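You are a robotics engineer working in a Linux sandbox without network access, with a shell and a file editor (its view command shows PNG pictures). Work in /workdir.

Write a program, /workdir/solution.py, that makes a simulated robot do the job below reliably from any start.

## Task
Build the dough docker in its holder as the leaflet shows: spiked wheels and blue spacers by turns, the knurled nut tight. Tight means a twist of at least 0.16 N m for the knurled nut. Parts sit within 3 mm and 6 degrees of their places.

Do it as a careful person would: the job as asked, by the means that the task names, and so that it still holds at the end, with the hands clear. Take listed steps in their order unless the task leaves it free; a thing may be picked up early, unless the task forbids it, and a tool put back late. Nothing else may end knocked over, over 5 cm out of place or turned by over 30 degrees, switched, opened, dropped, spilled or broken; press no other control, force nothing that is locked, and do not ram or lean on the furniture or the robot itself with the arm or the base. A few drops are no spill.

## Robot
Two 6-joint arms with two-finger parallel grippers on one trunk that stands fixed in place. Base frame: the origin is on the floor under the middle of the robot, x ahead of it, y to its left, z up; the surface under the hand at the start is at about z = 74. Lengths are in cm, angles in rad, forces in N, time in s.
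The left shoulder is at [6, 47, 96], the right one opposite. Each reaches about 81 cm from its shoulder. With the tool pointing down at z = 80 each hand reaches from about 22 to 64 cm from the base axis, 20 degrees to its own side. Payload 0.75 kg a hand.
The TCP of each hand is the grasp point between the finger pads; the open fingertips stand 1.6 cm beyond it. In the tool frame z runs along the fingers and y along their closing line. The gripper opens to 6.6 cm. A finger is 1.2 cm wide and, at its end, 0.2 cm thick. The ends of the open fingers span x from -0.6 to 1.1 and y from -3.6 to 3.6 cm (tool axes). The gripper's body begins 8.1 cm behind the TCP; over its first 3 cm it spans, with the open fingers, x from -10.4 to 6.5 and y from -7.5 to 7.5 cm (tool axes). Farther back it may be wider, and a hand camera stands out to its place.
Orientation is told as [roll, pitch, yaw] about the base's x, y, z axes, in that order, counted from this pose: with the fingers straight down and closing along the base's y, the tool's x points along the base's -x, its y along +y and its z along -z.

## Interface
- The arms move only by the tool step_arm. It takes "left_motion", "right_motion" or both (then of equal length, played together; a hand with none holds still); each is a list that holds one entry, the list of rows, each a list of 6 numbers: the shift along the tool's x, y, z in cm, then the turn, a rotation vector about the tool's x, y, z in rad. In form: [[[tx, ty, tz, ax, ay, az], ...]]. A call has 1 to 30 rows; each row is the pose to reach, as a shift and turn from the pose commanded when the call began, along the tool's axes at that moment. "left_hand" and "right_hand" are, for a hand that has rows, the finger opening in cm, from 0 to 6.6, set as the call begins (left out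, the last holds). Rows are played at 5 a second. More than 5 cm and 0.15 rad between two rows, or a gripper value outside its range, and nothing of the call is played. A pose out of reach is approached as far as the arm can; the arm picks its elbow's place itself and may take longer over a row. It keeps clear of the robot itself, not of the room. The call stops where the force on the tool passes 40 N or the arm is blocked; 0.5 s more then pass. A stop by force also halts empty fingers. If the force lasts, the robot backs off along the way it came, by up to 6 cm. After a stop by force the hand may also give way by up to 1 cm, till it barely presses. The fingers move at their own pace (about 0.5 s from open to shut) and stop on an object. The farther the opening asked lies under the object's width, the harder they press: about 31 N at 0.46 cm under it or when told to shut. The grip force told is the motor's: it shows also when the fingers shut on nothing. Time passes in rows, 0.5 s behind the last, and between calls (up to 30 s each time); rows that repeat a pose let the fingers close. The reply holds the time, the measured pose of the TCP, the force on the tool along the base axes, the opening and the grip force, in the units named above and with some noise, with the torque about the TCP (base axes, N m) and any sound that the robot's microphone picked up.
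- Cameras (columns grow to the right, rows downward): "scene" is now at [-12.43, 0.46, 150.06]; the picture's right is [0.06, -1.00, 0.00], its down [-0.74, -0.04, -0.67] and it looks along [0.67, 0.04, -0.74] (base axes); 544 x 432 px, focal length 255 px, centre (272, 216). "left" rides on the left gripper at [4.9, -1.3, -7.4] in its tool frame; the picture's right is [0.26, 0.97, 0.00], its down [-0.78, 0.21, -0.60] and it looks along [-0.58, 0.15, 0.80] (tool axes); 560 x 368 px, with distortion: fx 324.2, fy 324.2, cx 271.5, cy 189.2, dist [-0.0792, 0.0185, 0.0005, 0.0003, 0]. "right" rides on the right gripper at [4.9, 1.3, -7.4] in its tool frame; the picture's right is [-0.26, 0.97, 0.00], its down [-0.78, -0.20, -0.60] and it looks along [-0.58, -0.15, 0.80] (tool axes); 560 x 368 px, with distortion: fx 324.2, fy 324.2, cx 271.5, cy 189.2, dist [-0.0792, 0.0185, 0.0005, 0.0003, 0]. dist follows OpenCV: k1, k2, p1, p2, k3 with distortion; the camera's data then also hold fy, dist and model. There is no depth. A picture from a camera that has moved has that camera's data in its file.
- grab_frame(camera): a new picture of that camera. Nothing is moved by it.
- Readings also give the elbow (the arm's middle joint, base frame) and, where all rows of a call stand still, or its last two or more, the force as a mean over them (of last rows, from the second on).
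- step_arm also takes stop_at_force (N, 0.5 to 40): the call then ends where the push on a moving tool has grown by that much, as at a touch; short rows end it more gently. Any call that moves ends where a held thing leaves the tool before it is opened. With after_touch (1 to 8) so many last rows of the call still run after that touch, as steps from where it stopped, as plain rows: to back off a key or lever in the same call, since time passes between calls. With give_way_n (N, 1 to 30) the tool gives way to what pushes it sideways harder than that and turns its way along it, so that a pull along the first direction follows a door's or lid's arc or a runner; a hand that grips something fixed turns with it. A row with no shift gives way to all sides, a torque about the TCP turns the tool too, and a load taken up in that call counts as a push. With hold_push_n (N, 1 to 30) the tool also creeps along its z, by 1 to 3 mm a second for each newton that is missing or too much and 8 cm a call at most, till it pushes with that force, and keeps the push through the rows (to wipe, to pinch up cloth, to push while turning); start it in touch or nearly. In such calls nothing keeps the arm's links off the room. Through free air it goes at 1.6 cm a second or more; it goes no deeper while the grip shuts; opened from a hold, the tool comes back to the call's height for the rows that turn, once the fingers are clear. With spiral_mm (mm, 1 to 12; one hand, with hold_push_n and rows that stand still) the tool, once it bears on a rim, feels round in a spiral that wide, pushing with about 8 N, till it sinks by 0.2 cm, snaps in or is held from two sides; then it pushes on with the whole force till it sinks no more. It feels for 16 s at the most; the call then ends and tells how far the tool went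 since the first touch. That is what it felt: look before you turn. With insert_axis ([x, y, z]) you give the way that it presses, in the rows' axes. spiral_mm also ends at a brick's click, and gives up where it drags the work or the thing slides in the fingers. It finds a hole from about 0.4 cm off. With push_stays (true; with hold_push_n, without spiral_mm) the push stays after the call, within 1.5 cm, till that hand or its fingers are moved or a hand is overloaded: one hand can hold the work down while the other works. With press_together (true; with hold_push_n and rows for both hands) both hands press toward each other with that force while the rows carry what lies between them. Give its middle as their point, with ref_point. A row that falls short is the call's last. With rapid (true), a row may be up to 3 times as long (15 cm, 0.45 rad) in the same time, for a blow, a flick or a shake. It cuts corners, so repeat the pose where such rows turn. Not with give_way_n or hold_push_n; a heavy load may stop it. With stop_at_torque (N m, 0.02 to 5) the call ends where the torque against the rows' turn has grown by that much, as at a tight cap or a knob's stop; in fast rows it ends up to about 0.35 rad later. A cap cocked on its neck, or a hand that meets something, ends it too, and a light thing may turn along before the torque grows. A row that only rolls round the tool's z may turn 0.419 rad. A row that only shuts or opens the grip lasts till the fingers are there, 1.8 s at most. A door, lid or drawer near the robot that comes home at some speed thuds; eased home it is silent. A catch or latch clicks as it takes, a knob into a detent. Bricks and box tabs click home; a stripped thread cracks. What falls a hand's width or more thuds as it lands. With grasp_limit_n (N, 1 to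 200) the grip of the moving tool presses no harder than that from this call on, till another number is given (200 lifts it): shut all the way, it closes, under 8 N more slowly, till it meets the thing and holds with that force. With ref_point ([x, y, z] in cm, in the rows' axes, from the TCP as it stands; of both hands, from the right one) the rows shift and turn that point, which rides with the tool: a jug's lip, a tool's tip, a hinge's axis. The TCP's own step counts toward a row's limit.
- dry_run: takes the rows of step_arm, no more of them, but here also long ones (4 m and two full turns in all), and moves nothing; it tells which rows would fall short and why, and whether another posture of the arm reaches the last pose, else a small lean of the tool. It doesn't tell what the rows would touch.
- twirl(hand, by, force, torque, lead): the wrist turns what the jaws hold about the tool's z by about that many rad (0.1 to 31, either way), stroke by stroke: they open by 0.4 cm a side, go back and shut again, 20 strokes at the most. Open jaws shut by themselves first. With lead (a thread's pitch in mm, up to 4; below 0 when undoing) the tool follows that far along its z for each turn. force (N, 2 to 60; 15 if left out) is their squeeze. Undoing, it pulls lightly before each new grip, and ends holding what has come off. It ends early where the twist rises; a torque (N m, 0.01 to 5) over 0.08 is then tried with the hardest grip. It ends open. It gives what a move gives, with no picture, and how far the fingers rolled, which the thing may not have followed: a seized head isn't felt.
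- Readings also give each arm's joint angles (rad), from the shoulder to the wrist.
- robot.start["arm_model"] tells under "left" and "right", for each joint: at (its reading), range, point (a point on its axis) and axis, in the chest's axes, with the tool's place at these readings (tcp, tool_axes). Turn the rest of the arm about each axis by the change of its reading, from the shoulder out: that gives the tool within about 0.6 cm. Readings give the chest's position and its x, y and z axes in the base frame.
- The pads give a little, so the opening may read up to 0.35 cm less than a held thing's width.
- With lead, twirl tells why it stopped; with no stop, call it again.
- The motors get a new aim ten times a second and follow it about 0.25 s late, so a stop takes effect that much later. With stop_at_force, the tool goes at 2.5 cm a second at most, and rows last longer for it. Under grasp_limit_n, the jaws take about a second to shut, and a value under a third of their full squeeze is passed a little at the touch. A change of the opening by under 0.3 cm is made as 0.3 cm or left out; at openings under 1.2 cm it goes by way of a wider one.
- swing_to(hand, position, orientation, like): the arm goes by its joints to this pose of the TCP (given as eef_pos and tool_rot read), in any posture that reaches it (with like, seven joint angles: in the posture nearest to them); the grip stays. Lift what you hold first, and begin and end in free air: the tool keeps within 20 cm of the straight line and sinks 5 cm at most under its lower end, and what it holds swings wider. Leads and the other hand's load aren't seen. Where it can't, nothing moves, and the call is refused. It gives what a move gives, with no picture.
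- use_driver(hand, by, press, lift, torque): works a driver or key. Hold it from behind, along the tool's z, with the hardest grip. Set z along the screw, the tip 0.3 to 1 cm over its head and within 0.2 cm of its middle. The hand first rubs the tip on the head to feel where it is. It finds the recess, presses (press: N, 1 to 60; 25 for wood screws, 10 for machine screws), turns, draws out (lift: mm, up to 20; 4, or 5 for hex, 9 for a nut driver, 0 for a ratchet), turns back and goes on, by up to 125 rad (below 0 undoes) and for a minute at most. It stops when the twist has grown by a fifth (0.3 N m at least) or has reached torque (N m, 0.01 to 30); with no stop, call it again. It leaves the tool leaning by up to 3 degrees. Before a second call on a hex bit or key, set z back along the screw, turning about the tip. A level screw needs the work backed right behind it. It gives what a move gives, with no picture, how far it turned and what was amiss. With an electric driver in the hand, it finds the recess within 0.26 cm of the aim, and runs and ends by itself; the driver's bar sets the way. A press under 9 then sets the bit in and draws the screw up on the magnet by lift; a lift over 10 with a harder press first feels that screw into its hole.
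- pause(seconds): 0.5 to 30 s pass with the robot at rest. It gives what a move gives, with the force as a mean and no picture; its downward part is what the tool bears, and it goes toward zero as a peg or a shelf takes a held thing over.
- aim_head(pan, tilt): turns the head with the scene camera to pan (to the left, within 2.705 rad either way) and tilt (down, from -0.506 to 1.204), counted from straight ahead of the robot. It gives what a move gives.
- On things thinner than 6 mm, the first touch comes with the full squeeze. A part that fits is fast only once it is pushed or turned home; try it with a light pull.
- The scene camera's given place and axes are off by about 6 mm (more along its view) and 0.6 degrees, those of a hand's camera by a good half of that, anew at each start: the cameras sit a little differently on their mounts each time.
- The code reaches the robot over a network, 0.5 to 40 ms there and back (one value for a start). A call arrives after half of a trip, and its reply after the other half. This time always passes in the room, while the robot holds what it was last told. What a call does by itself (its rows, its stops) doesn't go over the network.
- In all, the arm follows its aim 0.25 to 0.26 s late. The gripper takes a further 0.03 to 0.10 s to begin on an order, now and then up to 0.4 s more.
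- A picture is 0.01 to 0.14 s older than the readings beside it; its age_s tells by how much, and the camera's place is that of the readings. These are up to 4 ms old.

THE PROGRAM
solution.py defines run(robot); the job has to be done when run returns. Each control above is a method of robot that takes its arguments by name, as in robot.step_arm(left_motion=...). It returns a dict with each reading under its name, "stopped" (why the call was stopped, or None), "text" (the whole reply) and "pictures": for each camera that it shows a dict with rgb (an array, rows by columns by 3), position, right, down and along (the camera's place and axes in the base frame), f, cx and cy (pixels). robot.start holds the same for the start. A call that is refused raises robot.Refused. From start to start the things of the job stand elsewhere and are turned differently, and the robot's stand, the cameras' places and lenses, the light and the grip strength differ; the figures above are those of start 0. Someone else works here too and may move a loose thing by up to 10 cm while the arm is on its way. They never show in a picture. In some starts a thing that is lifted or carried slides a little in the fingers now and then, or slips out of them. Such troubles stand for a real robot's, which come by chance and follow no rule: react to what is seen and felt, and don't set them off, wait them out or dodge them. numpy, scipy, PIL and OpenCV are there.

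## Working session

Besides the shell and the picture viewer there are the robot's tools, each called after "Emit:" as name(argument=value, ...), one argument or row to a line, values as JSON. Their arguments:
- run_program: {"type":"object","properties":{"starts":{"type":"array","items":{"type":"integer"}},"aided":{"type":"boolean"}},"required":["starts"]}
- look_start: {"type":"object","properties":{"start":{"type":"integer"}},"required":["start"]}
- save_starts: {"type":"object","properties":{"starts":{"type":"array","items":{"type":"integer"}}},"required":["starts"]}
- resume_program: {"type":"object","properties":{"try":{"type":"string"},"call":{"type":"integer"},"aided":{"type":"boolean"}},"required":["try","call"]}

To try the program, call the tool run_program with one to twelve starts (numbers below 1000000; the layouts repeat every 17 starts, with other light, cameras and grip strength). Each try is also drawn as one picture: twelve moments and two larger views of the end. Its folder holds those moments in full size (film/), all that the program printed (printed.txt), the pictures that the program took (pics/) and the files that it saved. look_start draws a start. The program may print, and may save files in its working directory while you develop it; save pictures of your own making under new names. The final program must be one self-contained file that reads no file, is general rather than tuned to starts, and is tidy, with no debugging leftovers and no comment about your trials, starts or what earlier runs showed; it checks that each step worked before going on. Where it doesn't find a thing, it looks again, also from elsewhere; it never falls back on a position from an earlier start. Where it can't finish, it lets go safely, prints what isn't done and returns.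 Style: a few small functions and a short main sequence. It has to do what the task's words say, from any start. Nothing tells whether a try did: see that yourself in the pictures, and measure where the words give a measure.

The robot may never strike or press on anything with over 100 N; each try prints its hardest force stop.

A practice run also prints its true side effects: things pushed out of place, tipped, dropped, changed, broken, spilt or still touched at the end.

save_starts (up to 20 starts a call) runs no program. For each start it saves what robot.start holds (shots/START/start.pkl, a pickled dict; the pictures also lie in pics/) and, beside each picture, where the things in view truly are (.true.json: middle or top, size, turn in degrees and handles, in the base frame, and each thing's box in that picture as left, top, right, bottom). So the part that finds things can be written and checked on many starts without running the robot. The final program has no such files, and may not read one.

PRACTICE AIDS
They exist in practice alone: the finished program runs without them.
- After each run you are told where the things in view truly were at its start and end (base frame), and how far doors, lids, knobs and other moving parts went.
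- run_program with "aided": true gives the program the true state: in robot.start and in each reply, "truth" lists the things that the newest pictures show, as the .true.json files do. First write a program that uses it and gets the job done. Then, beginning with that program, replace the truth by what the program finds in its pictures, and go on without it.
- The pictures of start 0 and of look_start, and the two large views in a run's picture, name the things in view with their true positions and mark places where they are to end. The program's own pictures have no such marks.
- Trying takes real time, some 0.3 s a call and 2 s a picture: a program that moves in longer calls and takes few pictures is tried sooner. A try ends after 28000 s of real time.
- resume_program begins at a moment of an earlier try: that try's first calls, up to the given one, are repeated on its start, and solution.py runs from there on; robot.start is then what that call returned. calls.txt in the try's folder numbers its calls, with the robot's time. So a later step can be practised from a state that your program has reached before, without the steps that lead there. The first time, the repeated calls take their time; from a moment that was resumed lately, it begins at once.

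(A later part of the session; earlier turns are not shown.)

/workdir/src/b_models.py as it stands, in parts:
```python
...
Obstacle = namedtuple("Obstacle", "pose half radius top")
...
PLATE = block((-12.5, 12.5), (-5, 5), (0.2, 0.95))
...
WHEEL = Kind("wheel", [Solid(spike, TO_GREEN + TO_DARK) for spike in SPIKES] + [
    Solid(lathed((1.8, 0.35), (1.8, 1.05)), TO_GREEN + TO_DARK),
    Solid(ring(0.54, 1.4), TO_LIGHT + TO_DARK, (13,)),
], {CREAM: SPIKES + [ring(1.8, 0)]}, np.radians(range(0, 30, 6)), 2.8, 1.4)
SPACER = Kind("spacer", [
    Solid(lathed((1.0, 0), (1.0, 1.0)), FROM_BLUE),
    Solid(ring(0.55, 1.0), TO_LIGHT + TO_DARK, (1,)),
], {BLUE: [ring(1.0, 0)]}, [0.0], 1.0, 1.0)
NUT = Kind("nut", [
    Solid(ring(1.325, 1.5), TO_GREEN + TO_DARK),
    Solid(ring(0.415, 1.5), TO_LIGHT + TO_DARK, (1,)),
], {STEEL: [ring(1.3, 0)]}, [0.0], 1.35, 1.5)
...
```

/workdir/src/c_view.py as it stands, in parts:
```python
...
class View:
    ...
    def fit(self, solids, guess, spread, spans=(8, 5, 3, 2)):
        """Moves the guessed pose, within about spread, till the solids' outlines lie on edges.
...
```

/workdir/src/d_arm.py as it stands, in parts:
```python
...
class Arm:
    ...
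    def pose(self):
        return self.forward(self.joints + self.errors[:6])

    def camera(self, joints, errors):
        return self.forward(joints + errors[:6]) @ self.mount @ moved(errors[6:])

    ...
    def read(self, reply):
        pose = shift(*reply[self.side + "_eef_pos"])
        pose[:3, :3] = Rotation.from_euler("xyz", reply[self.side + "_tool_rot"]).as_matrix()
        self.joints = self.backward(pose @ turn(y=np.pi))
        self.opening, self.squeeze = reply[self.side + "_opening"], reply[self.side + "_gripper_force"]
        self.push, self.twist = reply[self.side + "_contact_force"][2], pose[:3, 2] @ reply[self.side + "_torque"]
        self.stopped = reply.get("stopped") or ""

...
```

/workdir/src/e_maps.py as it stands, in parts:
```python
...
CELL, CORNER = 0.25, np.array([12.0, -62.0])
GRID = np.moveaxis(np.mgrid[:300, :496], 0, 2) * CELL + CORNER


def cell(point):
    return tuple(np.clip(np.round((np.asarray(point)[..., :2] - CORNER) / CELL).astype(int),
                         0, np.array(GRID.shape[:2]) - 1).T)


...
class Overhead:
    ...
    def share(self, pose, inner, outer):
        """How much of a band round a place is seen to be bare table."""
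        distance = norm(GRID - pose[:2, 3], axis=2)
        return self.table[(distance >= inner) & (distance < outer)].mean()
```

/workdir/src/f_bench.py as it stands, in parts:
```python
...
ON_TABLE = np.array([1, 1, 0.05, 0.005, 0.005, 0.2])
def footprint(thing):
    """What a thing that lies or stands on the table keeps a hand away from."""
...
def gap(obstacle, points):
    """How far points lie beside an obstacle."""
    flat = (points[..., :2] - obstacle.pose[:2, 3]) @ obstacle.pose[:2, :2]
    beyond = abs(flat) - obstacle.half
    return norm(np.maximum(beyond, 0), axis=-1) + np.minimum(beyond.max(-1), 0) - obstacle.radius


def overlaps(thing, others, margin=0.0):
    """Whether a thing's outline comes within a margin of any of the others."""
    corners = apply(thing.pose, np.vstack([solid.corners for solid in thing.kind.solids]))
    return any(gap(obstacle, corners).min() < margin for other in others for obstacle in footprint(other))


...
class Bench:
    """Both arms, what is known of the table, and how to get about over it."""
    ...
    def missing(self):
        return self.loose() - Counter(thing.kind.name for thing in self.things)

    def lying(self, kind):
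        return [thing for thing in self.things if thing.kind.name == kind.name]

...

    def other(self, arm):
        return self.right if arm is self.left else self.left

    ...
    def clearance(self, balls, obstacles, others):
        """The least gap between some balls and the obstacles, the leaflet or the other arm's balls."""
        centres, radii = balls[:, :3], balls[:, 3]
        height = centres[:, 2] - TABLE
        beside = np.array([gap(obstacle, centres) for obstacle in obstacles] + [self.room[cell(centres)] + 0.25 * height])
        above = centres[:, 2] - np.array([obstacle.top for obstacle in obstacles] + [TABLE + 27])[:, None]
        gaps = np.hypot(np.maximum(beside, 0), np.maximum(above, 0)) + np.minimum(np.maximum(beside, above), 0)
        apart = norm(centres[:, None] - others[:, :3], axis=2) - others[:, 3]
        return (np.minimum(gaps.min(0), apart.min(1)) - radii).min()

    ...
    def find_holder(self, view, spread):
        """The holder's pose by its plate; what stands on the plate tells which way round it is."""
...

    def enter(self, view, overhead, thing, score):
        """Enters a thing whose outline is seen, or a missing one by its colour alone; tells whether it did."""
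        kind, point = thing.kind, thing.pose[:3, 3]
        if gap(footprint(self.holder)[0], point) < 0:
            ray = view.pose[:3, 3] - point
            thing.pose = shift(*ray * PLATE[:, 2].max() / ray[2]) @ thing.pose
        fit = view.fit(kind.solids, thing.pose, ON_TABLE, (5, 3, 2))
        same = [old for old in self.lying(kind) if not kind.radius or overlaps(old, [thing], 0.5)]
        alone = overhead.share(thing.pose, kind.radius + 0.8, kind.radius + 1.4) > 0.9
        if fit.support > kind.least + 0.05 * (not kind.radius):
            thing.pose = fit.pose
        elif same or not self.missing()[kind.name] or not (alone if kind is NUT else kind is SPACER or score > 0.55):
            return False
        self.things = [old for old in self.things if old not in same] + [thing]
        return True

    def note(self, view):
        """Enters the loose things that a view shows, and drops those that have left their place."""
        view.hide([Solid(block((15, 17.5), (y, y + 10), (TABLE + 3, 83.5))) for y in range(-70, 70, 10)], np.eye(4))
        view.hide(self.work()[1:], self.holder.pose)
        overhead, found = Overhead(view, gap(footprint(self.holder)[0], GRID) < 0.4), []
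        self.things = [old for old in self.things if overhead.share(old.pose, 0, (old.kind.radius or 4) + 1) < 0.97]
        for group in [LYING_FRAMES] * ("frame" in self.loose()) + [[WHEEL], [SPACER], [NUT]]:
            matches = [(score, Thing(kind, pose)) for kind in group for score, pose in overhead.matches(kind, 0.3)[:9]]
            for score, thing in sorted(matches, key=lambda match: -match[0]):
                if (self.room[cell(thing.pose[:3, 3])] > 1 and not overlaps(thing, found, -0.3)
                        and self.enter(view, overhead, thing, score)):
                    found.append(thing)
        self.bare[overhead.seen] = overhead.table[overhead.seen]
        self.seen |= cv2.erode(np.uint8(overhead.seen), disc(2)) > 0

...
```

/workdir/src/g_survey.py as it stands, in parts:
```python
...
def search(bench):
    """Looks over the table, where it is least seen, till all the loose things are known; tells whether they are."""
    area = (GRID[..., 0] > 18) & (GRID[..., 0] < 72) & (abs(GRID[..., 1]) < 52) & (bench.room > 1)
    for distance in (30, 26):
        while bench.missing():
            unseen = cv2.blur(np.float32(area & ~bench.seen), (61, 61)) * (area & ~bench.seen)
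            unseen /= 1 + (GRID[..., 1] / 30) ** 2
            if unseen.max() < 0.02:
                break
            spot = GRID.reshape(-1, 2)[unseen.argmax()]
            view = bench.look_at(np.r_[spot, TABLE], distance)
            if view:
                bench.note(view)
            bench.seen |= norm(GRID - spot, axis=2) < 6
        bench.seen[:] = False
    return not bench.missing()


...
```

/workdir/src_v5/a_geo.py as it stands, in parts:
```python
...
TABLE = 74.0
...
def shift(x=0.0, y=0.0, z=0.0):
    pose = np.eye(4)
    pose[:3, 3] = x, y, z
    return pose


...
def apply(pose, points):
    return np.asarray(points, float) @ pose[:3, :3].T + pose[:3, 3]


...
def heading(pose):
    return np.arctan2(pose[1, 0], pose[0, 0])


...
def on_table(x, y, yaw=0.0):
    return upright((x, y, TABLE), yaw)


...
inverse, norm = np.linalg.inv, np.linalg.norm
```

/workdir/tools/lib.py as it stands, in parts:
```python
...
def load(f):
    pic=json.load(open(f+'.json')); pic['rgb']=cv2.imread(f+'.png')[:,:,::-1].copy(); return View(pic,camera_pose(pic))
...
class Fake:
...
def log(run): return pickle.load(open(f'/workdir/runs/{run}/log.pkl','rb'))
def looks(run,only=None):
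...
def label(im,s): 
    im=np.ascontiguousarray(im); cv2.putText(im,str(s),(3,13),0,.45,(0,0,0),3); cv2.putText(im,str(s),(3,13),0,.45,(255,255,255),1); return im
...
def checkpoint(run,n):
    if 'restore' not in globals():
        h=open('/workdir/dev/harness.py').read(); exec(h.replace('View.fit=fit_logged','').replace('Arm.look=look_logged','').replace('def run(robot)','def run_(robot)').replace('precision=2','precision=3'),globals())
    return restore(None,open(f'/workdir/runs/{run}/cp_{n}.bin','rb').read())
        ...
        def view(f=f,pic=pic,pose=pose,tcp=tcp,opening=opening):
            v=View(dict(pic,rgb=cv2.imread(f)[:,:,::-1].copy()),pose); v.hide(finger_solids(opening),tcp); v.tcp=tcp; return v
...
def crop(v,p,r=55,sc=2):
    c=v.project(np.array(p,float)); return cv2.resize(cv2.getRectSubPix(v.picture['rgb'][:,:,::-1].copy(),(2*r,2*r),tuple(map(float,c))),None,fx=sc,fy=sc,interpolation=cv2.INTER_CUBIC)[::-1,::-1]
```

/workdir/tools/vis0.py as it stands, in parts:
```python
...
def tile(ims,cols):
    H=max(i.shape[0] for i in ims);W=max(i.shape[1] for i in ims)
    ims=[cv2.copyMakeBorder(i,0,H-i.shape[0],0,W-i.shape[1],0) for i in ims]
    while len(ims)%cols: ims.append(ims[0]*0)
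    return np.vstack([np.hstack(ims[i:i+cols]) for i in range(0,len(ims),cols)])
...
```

```bash
cd /workdir && cat src/n_main.py; head -45 dev/harness.py; cat tools/mock.py tools/p.sh tools/see2.py
```

```text
# ---------------------------------------------------------------- the job

def recover(bench, setbacks):
    """Looks over the bench again; after every second setback a held part is laid down, to be gripped anew."""
    bench.shunned += [arm.joints for arm in bench.arms if arm.miss(arm.rest) > 5]
    if bench.holder:
        bench.note(locate_holder(bench))
        calibrate(bench, bench.free_arms(bench.holder.pose[:3, 3])[0], 1)
        for arm in bench.arms:
            if arm.held and arm.opening > 1.5 * AXLE_WIDTH and setbacks % 2 == 0:
                put_down(bench, arm, arm)
        search(bench)


def attempt(bench, step):
    for setbacks in range(7):
        try:
            if setbacks:
                recover(bench, setbacks)
            step(bench)
            bench.shunned = []
            return
        except (Unfinished, bench.robot.Refused) as trouble:
            print("Setback:", trouble)
    raise Unfinished


def clear_hands(bench):
    for arm in bench.arms:
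        with suppress(Unfinished, bench.robot.Refused):
            if arm.held:
                put_down(bench, arm, arm)
        with suppress(Unfinished, bench.robot.Refused):
            bench.park(arm)


STEPS = [("find the things", survey), ("set the frame in the holder", set_frame),
         *[(f"put on {kind.name} {number // 2 + 1}", thread_part) for number, kind in enumerate(STACK)],
         ("put on the nut and tighten it", fit_nut)]


def run(robot):
    bench = Bench(robot)
    for number, (_, step) in enumerate(STEPS):
        try:
            attempt(bench, step)
        except Unfinished:
            print("Not done:", "; ".join(name for name, _ in STEPS[number:]))
            break
    else:
        print("The dough docker is built and its nut is tight.")
    clear_hands(bench)

# ================================================================ development harness
import pickle, io, base64, time, traceback, zlib, sys
np.set_printoptions(precision=2,suppress=True,linewidth=170)
LOG=[]; DEV=dict(n=0,truth=[],clock=0,bench=None)
class Proxy:
    def __init__(s,robot): s.robot=robot; s.start=robot.start; s.Refused=robot.Refused; DEV['truth']=robot.start.get('truth',[])
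    def __getattr__(s,name):
        f=getattr(s.robot,name)
        def call(**k):
            r=f(**k); DEV['n']+=1; DEV['clock']=r.get('clock',DEV['clock']); DEV['reply']=r; DEV['truth']=r.get('truth',DEV['truth'])
            for p in r.get('pictures',{}).values(): p['n']=DEV['n']; p['cam']=k.get('camera')
            LOG.append(('call',DEV['n'],name,k,{a:b for a,b in r.items() if a!='pictures'}))
            if r.get('stopped') or 'out of reach' in r['text'] or 'sound' in r['text'].lower(): say('  !!',name,r.get('stopped'),[l[:160] for l in r['text'].split('\n') if 'reach' in l or 'sound' in l.lower()])
            return r
        return call
import builtins
TRACE=open('trace.txt','w')
def say(*a):
    builtins.print(f"[{DEV['n']} {DEV['clock']:.0f}s]",*a,file=TRACE,flush=True)
def true(name,near=None):
    T=[t for t in DEV['truth'] if name in t['name']]
    if near is not None: T.sort(key=lambda t:norm(np.array(t['centre'][:2])-np.array(near)[:2]))
    return T
def brief(t): return t['name'].split()[-1],t['centre'],t['yaw'],t['tilt']
_fit=View.fit
def fit_logged(s,solids,guess,spread,*a,**k):
    f=_fit(s,solids,guess,spread,*a,**k)
    LOG.append(('fit',s.picture.get('n'),s.picture.get('cam'),s.pose.copy(),zlib.compress(s.hidden.tobytes()),[tuple(x) for x in solids],guess,f.pose,f.support,next(n for n in (sys._getframe(k).f_code.co_name for k in (1,2,3,4,5,6,7)) if n not in ('seek','<listcomp>','<genexpr>','best_of','fit_logged'))))
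    return f
View.fit=fit_logged
_look=Arm.look
def look_logged(s):
    v=_look(s); LOG.append(('look',v.picture['n'],s.side,s.joints.copy(),s.opening,v.pose.copy(),s.pose,{k:x for k,x in v.picture.items() if k!='rgb'},DEV['truth'])); return v
Arm.look=look_logged
def _shared(): return dict(HOLDER=HOLDER,WHEEL=WHEEL,SPACER=SPACER,NUT=NUT,F0=LYING_FRAMES[0],F1=LYING_FRAMES[1],FRAME=FRAME,S1=RESTS['spacer'][1],N1=RESTS['nut'][1],N2=RESTS['nut'][2])
def freeze(o):
    if isinstance(o,Proxy): return ('@','robot')
    for k,v in _shared().items():
        if o is v: return ('@',k)
    if isinstance(o,tuple) and hasattr(o,'_fields'): return ('@nt',type(o).__name__,[freeze(x) for x in o])
    if isinstance(o,Arm): return ('@',o.side)
    if isinstance(o,Thing): return ('@nt','Thing',[freeze(o.kind),o.pose])
    if isinstance(o,list): return [freeze(x) for x in o]
    return o
import sys,traceback
exec(open('/workdir/tools/lib.py').read())
np.set_printoptions(precision=1,suppress=True)
LEAF={0:(76.3,11),1:(57.3,8),2:(54.7,4),3:(66.5,-7),4:(73.7,8),5:(54.2,-7),6:(72.2,-10),7:(61.7,0),8:(50,-1),9:(68.2,3),10:(58,-12),11:(66,5),12:(64.7,0),13:(51.5,11),14:(58.2,-5),15:(66.5,-12),16:(68,-10)}
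EXTRA={2:[(SPACER,(28.5,18)),(SPACER,(26.4,10.2)),(SPACER,(24.6,-.4)),(SPACER,(23.5,4.6)),(NUT,(18.8,-4.6))],8:[(SPACER,p) for p in ((34.1,-14),(30.1,-8.5),(31.6,-1.2),(25.3,-10.6))]+[(NUT,(21.6,-30.7))],5:[(SPACER,(21.2,7.3))],6:[(SPACER,(47.8,-1.7))],13:[(NUT,(19.9,-21.2)),(SPACER,(20.5,8.6))],1:[(SPACER,(18.9,-2.4))]}
class World:
    class Refused(Exception): pass
    def __init__(s,n,seed=0):
        s.start=start(n); s.rng=rng=np.random.default_rng(seed*100+n); s.things=[]; s.t=0; s.calls=0; s.pics=0; s.on=[]; s.turned=0; s.notes=[]
        s.leaf=Obstacle(shift(LEAF[n][0]+10,LEAF[n][1]),(10,21),0,100)
        for t in things(n):
            c=np.r_[t['centre'][:2],TABLE]; y=np.radians(t['yaw']); k=t['name'].split()[-1]
            if k=='holder': s.holder=Thing(HOLDER,upright(c,y))
            elif k=='frame': s.things.append(Thing(LYING_FRAMES[int(rng.integers(2)) if seed else 0],upright(c,y)))
            elif k!='leaflet': s.things.append(Thing(dict(wheel=WHEEL,spacer=SPACER,nut=NUT)[k],upright(c,y)))
        for k,p in EXTRA.get(n,[]):
            t=Thing(k,upright((*p,TABLE)))
            if not overlaps(t,s.things): s.things.append(t)
        def okay(t): 
            rest=[o for o in s.things+[s.holder] if o is not t]; P=apply(t.pose,np.vstack([q.corners for q in t.kind.solids]))
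            return not overlaps(t,rest,1.5) and not any(overlaps(o,[t],1.5) for o in rest) and P[:,0].min()>18.5 and gap(s.leaf,P).min()>1 and abs(P[:,1]).max()<52
        for kind,cnt in ((SPACER,4),(NUT,1)):
            while sum(t.kind is kind for t in s.things)<cnt:
                t=Thing(kind,upright((s.holder.pose[0,3]-rng.uniform(10,22),s.holder.pose[1,3]+rng.uniform(-18,12),TABLE)))
                if okay(t): s.things.append(t)
        if seed:
            for t in [s.holder]+list(rng.choice(s.things,2)):
                old=t.pose
                for _ in range(200):
                    t.pose=shift(*rng.uniform(-7,7,2))@old@turn(z=rng.normal(0,.15))
                    if okay(t): break
                else: t.pose=old
        s.state={k:v for k,v in s.start.items() if k!='pictures'}; s.cmd={}; s.at={}; s.held={'left':None,'right':None}
        s.arm={a:Arm(s,a,np.zeros(12)) for a in ('left','right')}
        for a in s.arm: s.cmd[a]=s.arm[a].aim; s.at[a]=s.cmd[a]; s.state[a+'_torque']=[0,0,0]; s.state[a+'_gripper_force']=0
    def reply(s,**k):
        for a,p in s.at.items():
            s.state[a+'_eef_pos']=p[:3,3]; s.state[a+'_tool_rot']=Rotation.from_matrix((p@turn(y=np.pi))[:3,:3]).as_euler('xyz')
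        s.calls+=1; return dict(s.state,**dict(dict(stopped=None,text=''),**k))
    def aim_head(s,**k): return s.reply()
    def hand(s,a,o):
        p=s.at[a]; pad=apply(p,(.3,0,.8)); h=s.held[a]
        s.state[a+'_gripper_force']=0
        if not any(abs(o-w+.75)<.01 for w in (1,2,2.6,2.7,3.6,5.6)):
            s.state[a+'_opening']=o; s.held[a]=None
            if h and h[0] is not s.holder and not s.held['left' if a=='right' else 'right']:
                t=h[0]; seat=s.holder.pose@SEAT
                if norm(t.pose[:2,3]-seat[:2,3])<.5:
                    if t not in s.on: s.on.append(t)
                    if t in s.things: s.things.remove(t)
                elif t.kind.radius: assert t.pose[2,3]<TABLE+.5,'dropped'; s.notes.append('moved '+t.kind.name)
                else:
                    s.notes.append('frame put down'); t.kind=max(LYING_FRAMES,key=lambda K:(t.pose@inverse(K.lying))[2,2]); t.pose=t.pose@inverse(t.kind.lying)
        elif not h:
            s.state[a+'_opening']=o
            for t in s.things+[s.holder]+[x for x in s.on if x.kind is NUT]:
                if t.kind is HOLDER: c=[(apply(t.pose@SOCKET,(0,0,1.8)),3.6)]
                elif t.kind.radius: c=[(apply(t.pose,(0,0,.7)),2*t.kind.radius)]
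                else:
                    F=t.pose if t.kind is FRAME else t.pose@t.kind.lying; c=[(apply(F,(9.9,0,HANDLE_Z)),2.6),(apply(F,(0,0,-2.5)),1.)]
                for q,w in c:
                    if norm(q-pad)<1.1:
                        if t.kind.name=="frame" and t.kind is not FRAME: t.pose=t.pose@t.kind.lying; t.kind=FRAME
                        s.held[a]=(t,inverse(p)@t.pose); s.state[a+'_opening']=w-.12; s.state[a+'_gripper_force']=30
    def step_arm(s,**k):
        a='left' if 'left_motion' in k else 'right'; rows=k[a+'_motion'][0]; base=s.cmd[a]; arm=s.arm[a]; assert 1<=len(rows)<=30
        if a+'_hand' in k: assert 0<=k[a+'_hand']<=6.6; s.hand(a,k[a+'_hand'])
        s.t+=len(rows)/5+.5; out={}
        if 'spiral_mm' in k:
            t=s.held[a][0]; rows=[step_between(base,lifted(base,(s.holder.pose@SEAT)[2,3]-.55-t.pose[2,3]))]; out=dict(stopped='measured one'); base=s.cmd[a]=s.at[a]
        for r in rows:
            p=base@moved(r); d=step_between(s.cmd[a],p); roll=norm(d[:5])<1e-6
            if norm(d[:3])>5 or norm(d[3:])>(.419 if roll else .15): raise s.Refused(f'row too long {d}')
            if not arm.reaches(p,-.02): s.notes.append('REACH '+caller()); s.cmd[a]=s.at[a]; return s.reply(text='out of reach')
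            h=s.held[a]; s.cmd[a]=p; q=arm.backward(p); fr=arm.friction(q)*('spiral_mm' not in k); arm.joints=np.clip(arm.joints,q-fr,q+fr); p=s.at[a]=arm.forward(arm.joints); arm.opening=s.state[a+'_opening']
            if h and h[0] is s.holder:
                way=(p@h[1]@SOCKET-s.holder.pose@SOCKET)[:3,3]*(1,1,0); way=way*max(0,1-2/(norm(way)+1e-9)); s.holder.pose=trail(s.holder.pose,way,20)[-1].pose
                s.pulled=getattr(s,'pulled',0)+norm(way)
                for t in s.things:
                    if overlaps(t,[s.holder],-.1): s.notes.append('PUSHED '+t.kind.name)
            elif h and h[0] in s.on:
                s.turned+=d[5]; s.state[a+'_torque']=[0,0,.3 if s.turned>38 else .05]
                if s.turned>38 and 'stop_at_torque' in k: s.cmd[a]=p; return s.reply(stopped='torque; measured one')
            elif h: h[0].pose=p@h[1]
            B=arm.balls(arm.joints); held=[x[0] for x in s.held.values() if x]; pad=apply(p,(0,0,1))
            O=[('leaf',s.leaf),('slab',ROBOT_BASE),('table',Obstacle(np.eye(4),(200,200),0,TABLE-.3))]+[('holder',o) for o in footprint(s.holder)[2*int(norm(pad-apply(s.holder.pose@SOCKET,(0,0,2)))<5):]]+[(t.kind.name,o) for t in s.things if t not in held and norm(t.pose[:3,3]-pad)>(3 if t.kind.radius else 10) for o in footprint(t)]
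            if s.on: O+=[('axle',Obstacle(s.holder.pose@SOCKET,(0,0),.4,91.2))]*int(norm(pad-(s.holder.pose@SEAT)[:3,3])>6)
            for name,o in O:
                b_=gap(o,B[:,:3])+(.25*(B[:,2]-TABLE) if name=='leaf' else 0); u=B[:,2]-o.top; g=(np.hypot(np.maximum(b_,0),np.maximum(u,0))+np.minimum(np.maximum(b_,u),0)-B[:,3]).min()
                if g<-.2: s.notes.append(f'HIT {name} {caller()}')
            oa=s.arm['left' if a=='right' else 'right']; C=oa.balls(oa.joints)
            if (norm(B[:,None,:3]-C[:,:3],axis=2)-C[:,3]-B[:,None,3]).min()<0: s.notes.append('HIT arm '+caller())
        return s.reply(**out)
def caller(): return '>'.join(f.name for f in traceback.extract_stack() if f.name not in ('<module>','caller','step_arm','play','follow','attempt','run','one','<listcomp>'))
class Oracle:
    def __init__(s,w,pose): s.w,s.pose=w,pose; w.pics+=1
    def hide(s,*a): pass
    def sees(s,p):
        q=apply(inverse(s.pose),p); return q[2]>0 and abs(q[0]/q[2])<.85 and abs(q[1]/q[2])<.57
    def seek(s,solids,guess,*a):
        c=[t for t in s.w.things+s.w.on+[s.w.holder] if t.kind.solids is solids]; t=min(c,key=lambda t:norm(t.pose[:3,3]-guess[:3,3]))
        p=t.pose
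        if t.kind is FRAME and t in s.w.on: p=s.w.holder.pose@SEAT
        if t.kind is NUT and t in s.w.on: p=shift(*t.pose[:3,3])
        return Fit(p,float(norm(p[:3,3]-guess[:3,3])<2 and s.sees(apply(p,(0,0,-12) if t.kind is FRAME else (-7.5,0,2) if t.kind is HOLDER else (0,0,0)))),None)
Arm.look=lambda s:Oracle(s.robot,s.camera(s.joints,s.errors))
Bench.learn_mount=lambda s,a:True
def head_view(b):
    for a in b.arms: b.park(a)
    return Oracle(b.robot,camera_pose(b.robot.start['pictures']['scene']))
def find_leaflet(b,v): b.room=np.clip(gap(b.robot.leaf,GRID),-50,50); b.bare[:]=(GRID[...,0]>20)&(abs(GRID[...,1])<56)
Bench.find_holder=lambda s,v,sp:Fit(s.robot.holder.pose,1.,None)
def lfh(s,a,v): s.holder=Thing(HOLDER,s.robot.holder.pose); return True
Bench.learn_from_holder=lfh
Bench.learn_from_head=lambda s,v,p:lfh(s,0,0)
def note(s,v): s.things=[Thing(t.kind,t.pose) for t in s.robot.things if t.kind is not FRAME and not any(h and h[0] is t for h in s.robot.held.values())]
def note2(s,v): note(s,v); s.seen|=norm(GRID-v.pose[:2,3],axis=2)<25
Bench.note=note2
def find_tip(views,guess,reach):
    w=views[0].w; tip=(w.holder.pose@SEAT if w.on else [t for t in w.things if t.kind is FRAME][0].pose)[:3,3]; return tip,float(all(v.sees(tip) for v in views))
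Arm.land=lambda s,g,feel=0:s.sink(g)
def tops_stack(b,k,h):
    v=b.look_at(apply(b.seat,(0,0,h)),15-h,.3); return v.sees(apply(b.seat,(0,0,h)))
def sight_frame(b,a):
    v=a.look(); w=b.robot; seat=w.holder.pose@SEAT
    if not v.sees(apply(seat,(0,0,-14.6))): raise Unfinished('socket not in view')
    return inverse(a.pose)@w.held[a.side][0].pose,seat
_U=Unfinished.__init__
def one(n,seed):
    w=World(n,seed); h0=w.holder.pose; t=time.time(); run(w)
    print(f'== {n}/{seed} on {len(w.on)} t {w.t:.0f} calls {w.calls} pics {w.pics} cpu {time.time()-t:.0f} pulled {getattr(w,"pulled",0):.0f} socket {(h0@SOCKET)[:2,3]}->{(w.holder.pose@SOCKET)[:2,3]} yaw {np.degrees(heading(h0)):.0f}->{np.degrees(heading(w.holder.pose)):.0f}',dict(Counter(w.notes)),flush=True)
if __name__=='__main__':
    for a in sys.argv[1:]:
        n,_,seed=a.partition('/'); one(int(n),int(seed or 0))
#!/bin/bash
# p.sh run [width] : the trace without tracebacks
f=/workdir/runs/$1/trace.txt; [ -f $f ] || f=/workdir/runs/$1/printed.txt
grep "^\[" $f | cut -c1-${2:-200}
# see2.py run n1,n2,.. callers scale cols [x0 y0 x1 y1]
import sys
exec(open('/workdir/tools/lib.py').read())
run=sys.argv[1]; ns=[int(x) for x in sys.argv[2].split(',')]; who=sys.argv[3].split(',') if sys.argv[3] else None; sc=float(sys.argv[4]); cols=int(sys.argv[5]); box=[int(int(x)*sc) for x in sys.argv[6:10]]
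L=log(run); V=looks(run,ns); ims=[]
for n,v in V.items():
    im=cv2.resize(v.picture['rgb'][:,:,::-1],None,fx=sc,fy=sc,interpolation=cv2.INTER_CUBIC); best={}
    for e in L:
        if e[0]=='fit' and e[1]==n and (who is None or e[9] in who):
            key=(e[9],len(e[5]),tuple(np.round(e[7][:2,3]/6)) if e[9]=='note' else 0)
            if key not in best or e[8]>=best[key][8]: best[key]=e
    txt=[]
    for key,e in best.items():
        v.pose=e[3]; v.hidden=np.frombuffer(zlib.decompress(e[4]),np.uint8).reshape(v.hidden.shape)
        if key[0]!='note' or e[8]>.3: show(v,[Solid(*s) for s in e[5]],e[7],sc,im=im,crop=False)
        if key[0]!='note': txt.append(f'{key[0][:9]} {e[8]:.2f}')
    if box: im=im[box[1]:box[3],box[0]:box[2]]
    ims.append(label(im[::-1,::-1],f'{n} {v.side} '+' '.join(txt)))
cv2.imwrite('/workdir/v/a.png',tile(ims,cols))
```

```bash
cd /workdir && ls runs | grep -E "^04[01]" | tr '\n' ' '; ls runs/040_start17 2>/dev/null | head -30; d=$(ls -d runs/040_* | head -1); ls $d; ls $d/pics | head -20; bash tools/p.sh $(basename $d) 160 | head -40
```

```text
040_start13 040_start14 040_start15 040_start18 040_start19 040_start24 040_start28 040_start33 040_start4 040_start5 040_start8 040_start9 041_start0 041_start10 041_start11 041_start3 041_start4 041_start6 041_start7 041_start9 calls.txt
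cp_107.bin
cp_125.bin
cp_152.bin
cp_178.bin
cp_207.bin
cp_235.bin
cp_264.bin
cp_28.bin
cp_292.bin
cp_320.bin
cp_346.bin
cp_372.bin
cp_405.bin
cp_473.bin
cp_81.bin
film
film.png
log.pkl
pics
printed.txt
solution.py
trace.txt
000_left.json
000_left.png
000_right.json
000_right.png
000_scene.json
000_scene.png
003_left.json
003_left.png
006_right.json
006_right.png
007_scene.json
007_scene.png
009_scene.json
009_scene.png
012_left.json
012_left.png
016_left.json
016_left.png
018_left.json
018_left.png
[8 8s]   locate_holder [38.31 -0.14] 91.0 true ([38.3, 0.1, 79.4], 91.0, 0)
[10 14s]   learn_from_holder True {4: 0.94}
[13 24s]   learn_from_holder True {4: 1.0}
[15 27s]   learn_from_holder True {4: 0.98}
[15 27s]   calibrate left [37.92 -0.23] 91.3 true ([38.3, 0.1, 79.4], 91.0, 0)
[18 37s]   learn_from_holder True {4: 0.97}
[21 47s]   learn_from_holder True {4: 1.0}
[23 50s]   learn_from_holder True {4: 1.0}
[23 50s]   calibrate right [38.01 -0.01] 90.9 true ([38.3, 0.1, 79.4], 91.0, 0)
[28 60s]   search True {'wheel': 5, 'frame': 1, 'spacer': 4, 'nut': 1}
[28 60s] == mark find the things
[28 60s]   plan_pull [-6.  6.  0.] [('wheel', array([27.59, 18.35])), ('wheel', array([35.32, 17.46]))]
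[30 68s]   measure left lean 0.0 wheel [28.18 18.58 73.92] moved 0.6 true ([28.3, 18.6, 74.7], -91.0, 0)
[36 75s]   land [-0.06  0.15 -0.07] [-1.3, 0.2, -0.4] [(1.68, 1.1), (0.41, 0.7), (0.08, 1.5), (-0.01, 8.5)]
[37 77s]   shut_on 5.6 5.29 25.3
[44 86s]   land [-0.07  0.04 -0.12] [0.4, -0.4, -2.0] [(0.76, 0.2), (0.43, 1.0), (0.12, 0.8), (-0.1, 3.5)]
[46 89s]   put_down [29.92 25.05]
[46 89s]   plan_pull [-4.  6.  0.] [('wheel', array([35.85, 17.67]))]
[48 96s]   measure left lean -0.01 wheel [35.81 17.63 73.96] moved 0.1 true ([36.0, 17.7, 74.7], -18.0, 0)
[54 103s]   land [-0.16  0.06 -0.08] [-0.8, 0.6, -0.6] [(1.69, 1.2), (0.36, 1.1), (0.1, 1.2), (-0.02, 8.0)]
[55 104s]   shut_on 5.6 5.29 25.6
[61 114s]   land [-0.17 -0.42 -0.17] [-1.7, -0.7, 2.0] [(5.21, 1.3), (0.42, 1.6), (0.08, 0.6), (-0.01, 5.6)]
[63 117s]   put_down [44.82 39.56]
[63 117s]   plan_pull [-4.  6.  0.] []
[63 117s] pull [-4.  6.  0.] [38.01 -0.01] 90.9 true ([38.3, 0.1, 79.4], 91.0, 0)
[72 136s]   land [-0.08 -0.05 -0.21] [-1.7, -2.4, 1.6] [(1.8, 0.9), (0.48, 1.4), (0.22, 1.2), (0.0, 6.6)]
[73 138s]   shut_on 3.6 3.59 32.7
[79 149s]   locate_holder [35.    5.36] 80.0 true ([35.4, 5.4, 79.4], 80.0, 0)
[81 154s]   learn_from_holder True {4: 0.91}
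[81 154s]   calibrate right [35.05  5.29] 80.1 true ([35.4, 5.4, 79.4], 80.0, 0)
[81 154s]   pull [35.05  5.29] 80.1 true ([35.4, 5.4, 79.4], 80.0, 0)
[81 154s] == mark bring_holder
[83 159s]   measure right lean -0.02 frame [ 38.82 -28.95  74.17] moved 0.0 true ([39.3, -29.7, 75.3], -96.0, 88)
[90 168s]   land [-0.06 -0.01 -0.16] [0.8, 0.7, -1.7] [(0.46, 1.4), (0.2, 1.8), (-0.02, 2.5), (-0.04, 9.1)]
[91 169s]   shut_on 2.6 2.41 31.9
[97 179s]   find_tip [33.41  9.15 97.34] off [-0.04 -0.07 -0.16] score 0.72
[103 186s]   land [ 0.05  0.02 -0.32] [3.0, -3.7, 0.7] [(3.11, -0.6), (2.24, 1.6), (0.45, -0.6), (0.19, 0.8)]
[104 187s]   shut_on 1.0 0.94 25.1
[107 192s]   hand_over 0.18 [25.68  4.22 89.43] ([26.2, 4.6, 89.3], -148.0, 1)
[107 192s] == mark hand_over
```

```bash
cd /workdir && cat > tools/t40.py <<'E'
# replays note on the survey views of earlier runs
exec(open('/workdir/tools/lib.py').read())
for run in sys.argv[1:]:
    n=min(int(f.split('_')[-1][:-4]) for f in glob.glob(f'/workdir/runs/{run}/cp_*.bin'))
    b=checkpoint(run,n); V=looks(run,range(8,n+1)); b.things=[]; T={}
    for e in log(run):
        if e[0]=='call' and e[1]<=n:
            for t in e[4].get('truth',[]): T[t['name'],tuple(np.round(np.array(t['centre'])/1.5))]=t
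    T=list(T.values())
    def score(tag):
        out=[]
        for t in b.things:
            c=[norm(np.array(x['centre'][:2])-t.pose[:2,3]) for x in T if t.kind.name in x['name'].split()[-1]]
            if min(c,default=9)>(2 if t.kind.radius else 3): out.append((t.kind.name,t.pose[:3,3].round(1).tolist()))
        return f'{tag}:{len(b.things)}'+(f' FALSE {out}' if out else '')
    f=sorted(glob.glob(f'/workdir/runs/{run}/pics/*_scene.png'))[1][:-4]
    v=load(f); fit=b.find_holder(v,[2,2,.3,.01,.01,.1]); v.pose=b.holder.pose@inverse(on_table(*fit.pose[:2,3],heading(fit.pose)))@v.pose
    t=time.time(); b.note(v); s=[score('head')]
    for k,v in V.items():
        a=b.left if v.side=='left' else b.right; v.pose=a.camera(v.joints,a.errors); b.note(v); s.append(score(k))
    print(run,*s,dict(b.missing()),round((time.time()-t)/len(s),1),flush=True)
E
(python3 tools/t40.py $(ls runs | grep -E "^040") > /tmp/a.txt 2>&1 &  python3 tools/t40.py $(ls runs | grep -E "^041") > /tmp/b.txt 2>&1; wait); cat /tmp/a.txt /tmp/b.txt
```

```text
040_start13 head:8 10:10 FALSE [('nut', [41.4, 1.2, 75.0])] 13:10 FALSE [('nut', [41.4, 1.2, 75.0])] 15:10 FALSE [('nut', [41.4, 1.2, 75.0])] 18:10 FALSE [('nut', [41.4, 1.2, 75.0])] 21:10 FALSE [('nut', [41.4, 1.2, 75.0])] 23:11 FALSE [('nut', [41.4, 1.2, 75.0])] 25:11 FALSE [('nut', [41.4, 1.2, 75.0])] 28:12 FALSE [('nut', [41.4, 1.2, 75.0])] {} 0.9
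040_start14 head:10 8:11 10:11 13:11 16:11 19:11 21:11 {} 0.9
040_start15 head:9 8:9 11:11 FALSE [('nut', [44.9, -5.5, 75.0])] 13:11 FALSE [('nut', [44.9, -5.5, 75.0])] 16:11 FALSE [('nut', [44.9, -5.5, 75.0])] 19:11 FALSE [('nut', [44.9, -5.5, 75.0])] 21:12 FALSE [('nut', [44.9, -5.5, 75.0])] {} 0.9
040_start18 head:7 8:9 FALSE [('nut', [41.4, -2.5, 75.0])] 11:9 FALSE [('nut', [41.4, -2.5, 75.0])] 13:11 FALSE [('nut', [41.4, -2.5, 75.0])] 16:11 FALSE [('nut', [41.4, -2.5, 75.0])] 19:11 FALSE [('nut', [41.4, -2.5, 75.0])] 21:11 FALSE [('nut', [41.4, -2.5, 75.0])] 24:12 FALSE [('nut', [41.4, -2.5, 75.0])] {} 0.9
040_start19 head:8 8:9 11:9 13:10 16:10 19:10 21:10 {'wheel': 1} 0.9
040_start24 head:11 8:11 11:11 13:11 16:11 19:11 21:11 {} 0.9
040_start28 head:11 8:11 11:11 13:11 16:11 19:11 21:11 {} 0.9
040_start33 head:11 8:11 11:11 13:11 16:11 19:11 21:11 {} 0.9
040_start4 head:11 8:11 11:11 13:11 16:11 18:11 21:11 {} 0.9
040_start5 head:10 8:10 10:11 FALSE [('spacer', [82.2, -43.5, 74.0])] 12:11 FALSE [('spacer', [82.2, -43.5, 74.0])] 15:11 FALSE [('spacer', [82.2, -43.5, 74.0])] 18:11 FALSE [('spacer', [82.2, -43.5, 74.0])] 20:12 FALSE [('spacer', [82.2, -43.5, 74.0])] {} 0.9
040_start8 head:10 FALSE [('wheel', [84.2, 60.0, 74.0])] 8:11 FALSE [('wheel', [84.2, 60.0, 74.0]), ('nut', [38.6, -9.5, 75.0])] 10:12 FALSE [('wheel', [84.2, 60.0, 74.0]), ('nut', [38.6, -9.5, 75.0])] 13:12 FALSE [('wheel', [84.2, 60.0, 74.0]), ('nut', [38.6, -9.5, 75.0])] 16:12 FALSE [('wheel', [84.2, 60.0, 74.0]), ('nut', [38.6, -9.5, 75.0])] 18:12 FALSE [('wheel', [84.2, 60.0, 74.0]), ('nut', [38.6, -9.5, 75.0])] 21:12 FALSE [('wheel', [84.2, 60.0, 74.0]), ('nut', [38.6, -9.5, 75.0])] 24:13 FALSE [('wheel', [84.2, 60.0, 74.0]), ('nut', [38.6, -9.5, 75.0])] {} 1.0
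040_start9 head:11 8:11 11:11 13:11 16:11 18:11 21:11 23:11 {} 1.0
Traceback (most recent call last):
  File "/workdir/tools/t40.py", line 4, in <module>
    n=min(int(f.split('_')[-1][:-4]) for f in glob.glob(f'/workdir/runs/{run}/cp_*.bin'))
ValueError: min() iterable argument is empty
```

```bash
cd /workdir && cat > tools/t41.py <<'E'
exec(open('/workdir/tools/lib.py').read())
ims=[]
for run,k,p in (('040_start13',10,(41.4,1.2,75)),('040_start15',11,(44.9,-5.5,75)),('040_start18',8,(41.4,-2.5,75)),('040_start8',8,(38.6,-9.5,75)),('040_start5',10,(82.2,-43.5,74))):
    n=min(int(f.split('_')[-1][:-4]) for f in glob.glob(f'/workdir/runs/{run}/cp_*.bin'))
    b=checkpoint(run,n); v=looks(run,[k])[k]; a=b.left if v.side=='left' else b.right; v.pose=a.camera(v.joints,a.errors); b.things=[]
    _e=Bench.enter
    def e(s,view,o,t,sc):
        r=_e(s,view,o,t,sc)
        if r and norm(t.pose[:2,3]-p[:2])<1: print(run,t.kind.name,sc,view.fit(t.kind.solids,t.pose,ON_TABLE,(5,3,2)).support, apply(inverse(b.holder.pose),p))
        return r
    Bench.enter=e; b.note(v); Bench.enter=_e
    ims.append(crop(v,p,70,2))
cv2.imwrite('/workdir/v/a.png',tile(ims,3))
E
python3 tools/t41.py
```

```text
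040_start13 nut 0.40910158 0.42857142857142855 [ 1.15  -3.405  1.   ]
040_start15 nut 0.5020901 0.3 [ 0.827 -3.83   1.   ]
040_start18 nut 0.44816148 0.5 [ 1.304 -3.096  1.   ]
040_start8 nut 0.41697058 0.2558139534883721 [-1.583 -3.966  1.   ]
040_start5 spacer 0.41981032 0.0 [35.405 38.154  0.   ]
```

View /workdir/v/a.png

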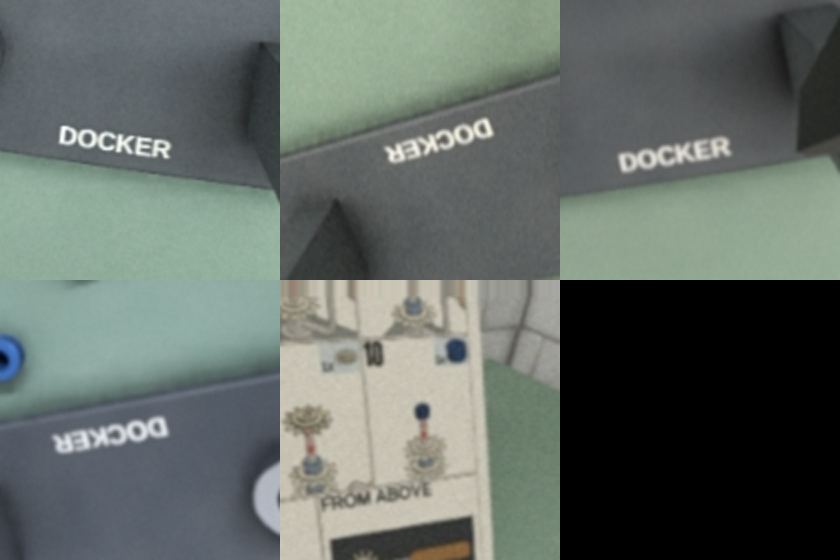

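```bash
cd /workdir && python3 - <<'E'
import re
p='src/f_bench.py'; s=open(p).read()
old=s[s.index('    def enter(self'):s.index('    def note(self')]
new='''    def is_credible(self, view, overhead, thing, score):
        """Whether a patch of colour can be taken for a missing thing, and not for print on the holder or leaflet."""
        kind, point = thing.kind, thing.pose[:3, 3]
        sight = np.linspace(point, view.pose[:3, 3], 30)
        if not (self.missing()[kind.name] and AREA[cell(point)] and self.from_leaflet(sight).min() > 1):
            return False
        if kind is NUT:
            lettering = Obstacle(self.holder.pose @ shift(y=-3.6), (2.5, 0.5), 0.5, TABLE)
            return gap(lettering, point) > 0 and overhead.share(thing.pose, kind.radius + 0.8, kind.radius + 1.4) > 0.9
        return kind is SPACER or score > 0.55

    def enter(self, view, overhead, thing, score):
        """Enters a thing whose outline is seen, or a missing one by its colour alone; tells whether it did."""
        kind, point = thing.kind, thing.pose[:3, 3]
        if gap(footprint(self.holder)[0], point) < 0:
            ray = view.pose[:3, 3] - point
            thing.pose = shift(*ray * PLATE[:, 2].max() / ray[2]) @ thing.pose
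        fit = view.fit(kind.solids, thing.pose, ON_TABLE, (5, 3, 2))
        same = [old for old in self.lying(kind) if not kind.radius or overlaps(old, [thing], 0.5)]
        if fit.support > kind.least + 0.05 * (not kind.radius):
            thing.pose = fit.pose
        elif same or not self.is_credible(view, overhead, thing, score):
            return False
        self.things = [old for old in self.things if old not in same] + [thing]
        return True

'''
s=s.replace(old,new)
s=s.replace('''        height = centres[:, 2] - TABLE
        beside = np.array([gap(obstacle, centres) for obstacle in obstacles] + [self.room[cell(centres)] + 0.25 * height])
''','''        beside = np.array([gap(obstacle, centres) for obstacle in obstacles] + [self.from_leaflet(centres)])
''')
s=s.replace('''    def other(self, arm):''','''    def from_leaflet(self, points):
        """How far points lie in front of the leaflet, which leans back, or beside it."""
        return self.room[cell(points)] + 0.25 * (points[:, 2] - TABLE)

    def other(self, arm):''')
open(p,'w').write(s)
p='src/e_maps.py'; s=open(p).read()
s=s.replace('''CELL + CORNER
''','''CELL + CORNER
AREA = (GRID[..., 0] > 18) & (GRID[..., 0] < 72) & (abs(GRID[..., 1]) < 52)  # where things are sought
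''',1)
open(p,'w').write(s)
p='src/g_survey.py'; s=open(p).read()
s=s.replace('''    area = (GRID[..., 0] > 18) & (GRID[..., 0] < 72) & (abs(GRID[..., 1]) < 52) & (bench.room > 1)
''','''    area = AREA & (bench.room > 1)
''')
open(p,'w').write(s)
E
R=$(ls runs | grep -E "^040"); (python3 tools/t40.py $(echo "$R" | head -6) > /tmp/a.txt 2>&1 &  python3 tools/t40.py $(echo "$R" | tail -6) > /tmp/b.txt 2>&1; wait); cat /tmp/a.txt /tmp/b.txt; ls runs | tr '\n' ' '
```

```text
040_start13 head:8 10:9 13:9 15:9 18:9 21:9 23:10 25:10 28:11 {} 0.9
040_start14 head:10 8:11 10:11 13:11 16:11 19:11 21:11 {} 0.9
040_start15 head:9 8:9 11:10 13:10 16:10 19:10 21:11 {} 1.0
040_start18 head:7 8:8 11:8 13:10 16:10 19:10 21:10 24:11 {} 1.0
040_start19 head:8 8:9 11:9 13:10 16:10 19:10 21:10 {'wheel': 1} 1.0
040_start24 head:11 8:11 11:11 13:11 16:11 19:11 21:11 {} 1.0
040_start28 head:11 8:11 11:11 13:11 16:11 19:11 21:11 {} 0.9
040_start33 head:11 8:11 11:11 13:11 16:11 19:11 21:11 {} 0.9
040_start4 head:11 8:11 11:11 13:11 16:11 18:11 21:11 {} 0.9
040_start5 head:10 8:10 10:10 12:10 15:10 18:10 20:11 {} 1.0
040_start8 head:9 8:9 10:10 13:10 16:10 18:10 21:11 FALSE [('wheel', [30.8, -18.8, 74.0])] 24:12 FALSE [('wheel', [30.8, -18.8, 74.0])] {} 1.0
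040_start9 head:11 8:11 11:11 13:11 16:11 18:11 21:11 23:11 {} 1.0
002_start1 003_start1 004_start1 005_start1 006_start1 007_start1 008_start1 009_start2 010_start13 010_start2 011_start13 011_start2 012_start2 012_start5 012_start9 013_start2 013_start5 013_start7 013_start8 014_start7 015_start7 016_start7 017_start7 018_start7 019_start7 020_start7 021_start7 022_start7 023_start7 024_start7 025_start7 026_start7 027_start7 028_start7 030_start10 030_start6 031_start10 032_start1 032_start10 032_start11 032_start2 033_start2 034_start2 035_start1 035_start11 035_start2 035_start7 036_start2 037_start4 038_start0 038_start10 038_start12 038_start13 038_start14 038_start15 038_start3 038_start4 038_start5 038_start6 038_start8 038_start9 039_start13 040_start13 040_start14 040_start15 040_start18 040_start19 040_start24 040_start28 040_start33 040_start4 040_start5 040_start8 040_start9 041_start0 041_start10 041_start11 041_start3 041_start4 041_start6 041_start7 041_start9 
```

```bash
cd /workdir && cat > tools/t41.py <<'E'
exec(open('/workdir/tools/lib.py').read())
ims=[]
run='040_start19'; n=min(int(f.split('_')[-1][:-4]) for f in glob.glob(f'/workdir/runs/{run}/cp_*.bin')); b=checkpoint(run,n); print([(t.kind.name,t.pose[:2,3].round(1)) for t in b.things])
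for run,ks in (('040_start8',[21]),('040_start19',[8,11,13,16,19,21])):
  n=min(int(f.split('_')[-1][:-4]) for f in glob.glob(f'/workdir/runs/{run}/cp_*.bin'))
  b=checkpoint(run,n); b.things=[]
  for k in ks:
    v=looks(run,[k])[k]; a=b.left if v.side=='left' else b.right; v.pose=a.camera(v.joints,a.errors)
    _e=Bench.enter
    def e(s,view,o,t,sc):
        p=t.pose.copy(); r=_e(s,view,o,t,sc)
        if t.kind is WHEEL: print(run,k,r,t.kind.name,round(sc,2),round(view.fit(t.kind.solids,p,ON_TABLE,(5,3,2)).support,2),p[:2,3])
        return r
    Bench.enter=e; b.note(v); Bench.enter=_e
    ims.append(label(v.picture['rgb'][::-1,::-1,::-1],k))
cv2.imwrite('/workdir/v/a.png',tile(ims,3))
E
python3 tools/t41.py
```

```text
[('frame', array([ 39.9, -24.7])), ('wheel', array([22.8, 18.5])), ('spacer', array([25.6, -0.2])), ('spacer', array([29.2, 18.3])), ('spacer', array([27.2, 10.4])), ('spacer', array([24.4,  4.7])), ('nut', array([19.9, -4.5])), ('wheel', array([53.6, 35.7])), ('wheel', array([48.8, 15.9])), ('wheel', array([36.1, 21.4])), ('wheel', array([24.4, 40.5]))]
040_start8 21 True wheel 0.58 0.0 [ 30.75 -18.75]
040_start8 21 True wheel 0.56 0.24 [43.   22.75]
040_start8 21 False wheel 0.54 0.0 [30.25  6.5 ]
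040_start8 21 False wheel 0.44 0.08 [51.  -6.5]
040_start8 21 False wheel 0.41 0.07 [ 43.5  -30.25]
040_start8 21 False wheel 0.33 0.09 [29.75 -5.75]
040_start8 21 False wheel 0.31 0.12 [ 30.   -13.25]
040_start19 8 True wheel 0.57 0.95 [48.5  15.75]
040_start19 11 True wheel 0.7 0.96 [48.75 15.75]
040_start19 11 True wheel 0.65 0.95 [36. 21.]
040_start19 13 True wheel 0.75 0.96 [22.75 18.5 ]
040_start19 13 True wheel 0.68 0.97 [36. 21.]
040_start19 13 False wheel 0.3 0.16 [35.5   1.25]
040_start19 16 True wheel 0.74 0.98 [53.5 36. ]
040_start19 16 True wheel 0.72 0.96 [49. 16.]
040_start19 16 False wheel 0.39 0.42 [22.5 17.5]
040_start19 16 False wheel 0.37 0.16 [ 42.75 -16.75]
040_start19 16 False wheel 0.35 0.24 [36.75 21.75]
040_start19 16 False wheel 0.31 0.11 [35.75  1.25]
040_start19 19 False wheel 0.3 0.18 [35.75  1.  ]
040_start19 21 True wheel 0.74 0.93 [22.75 18.5 ]
```

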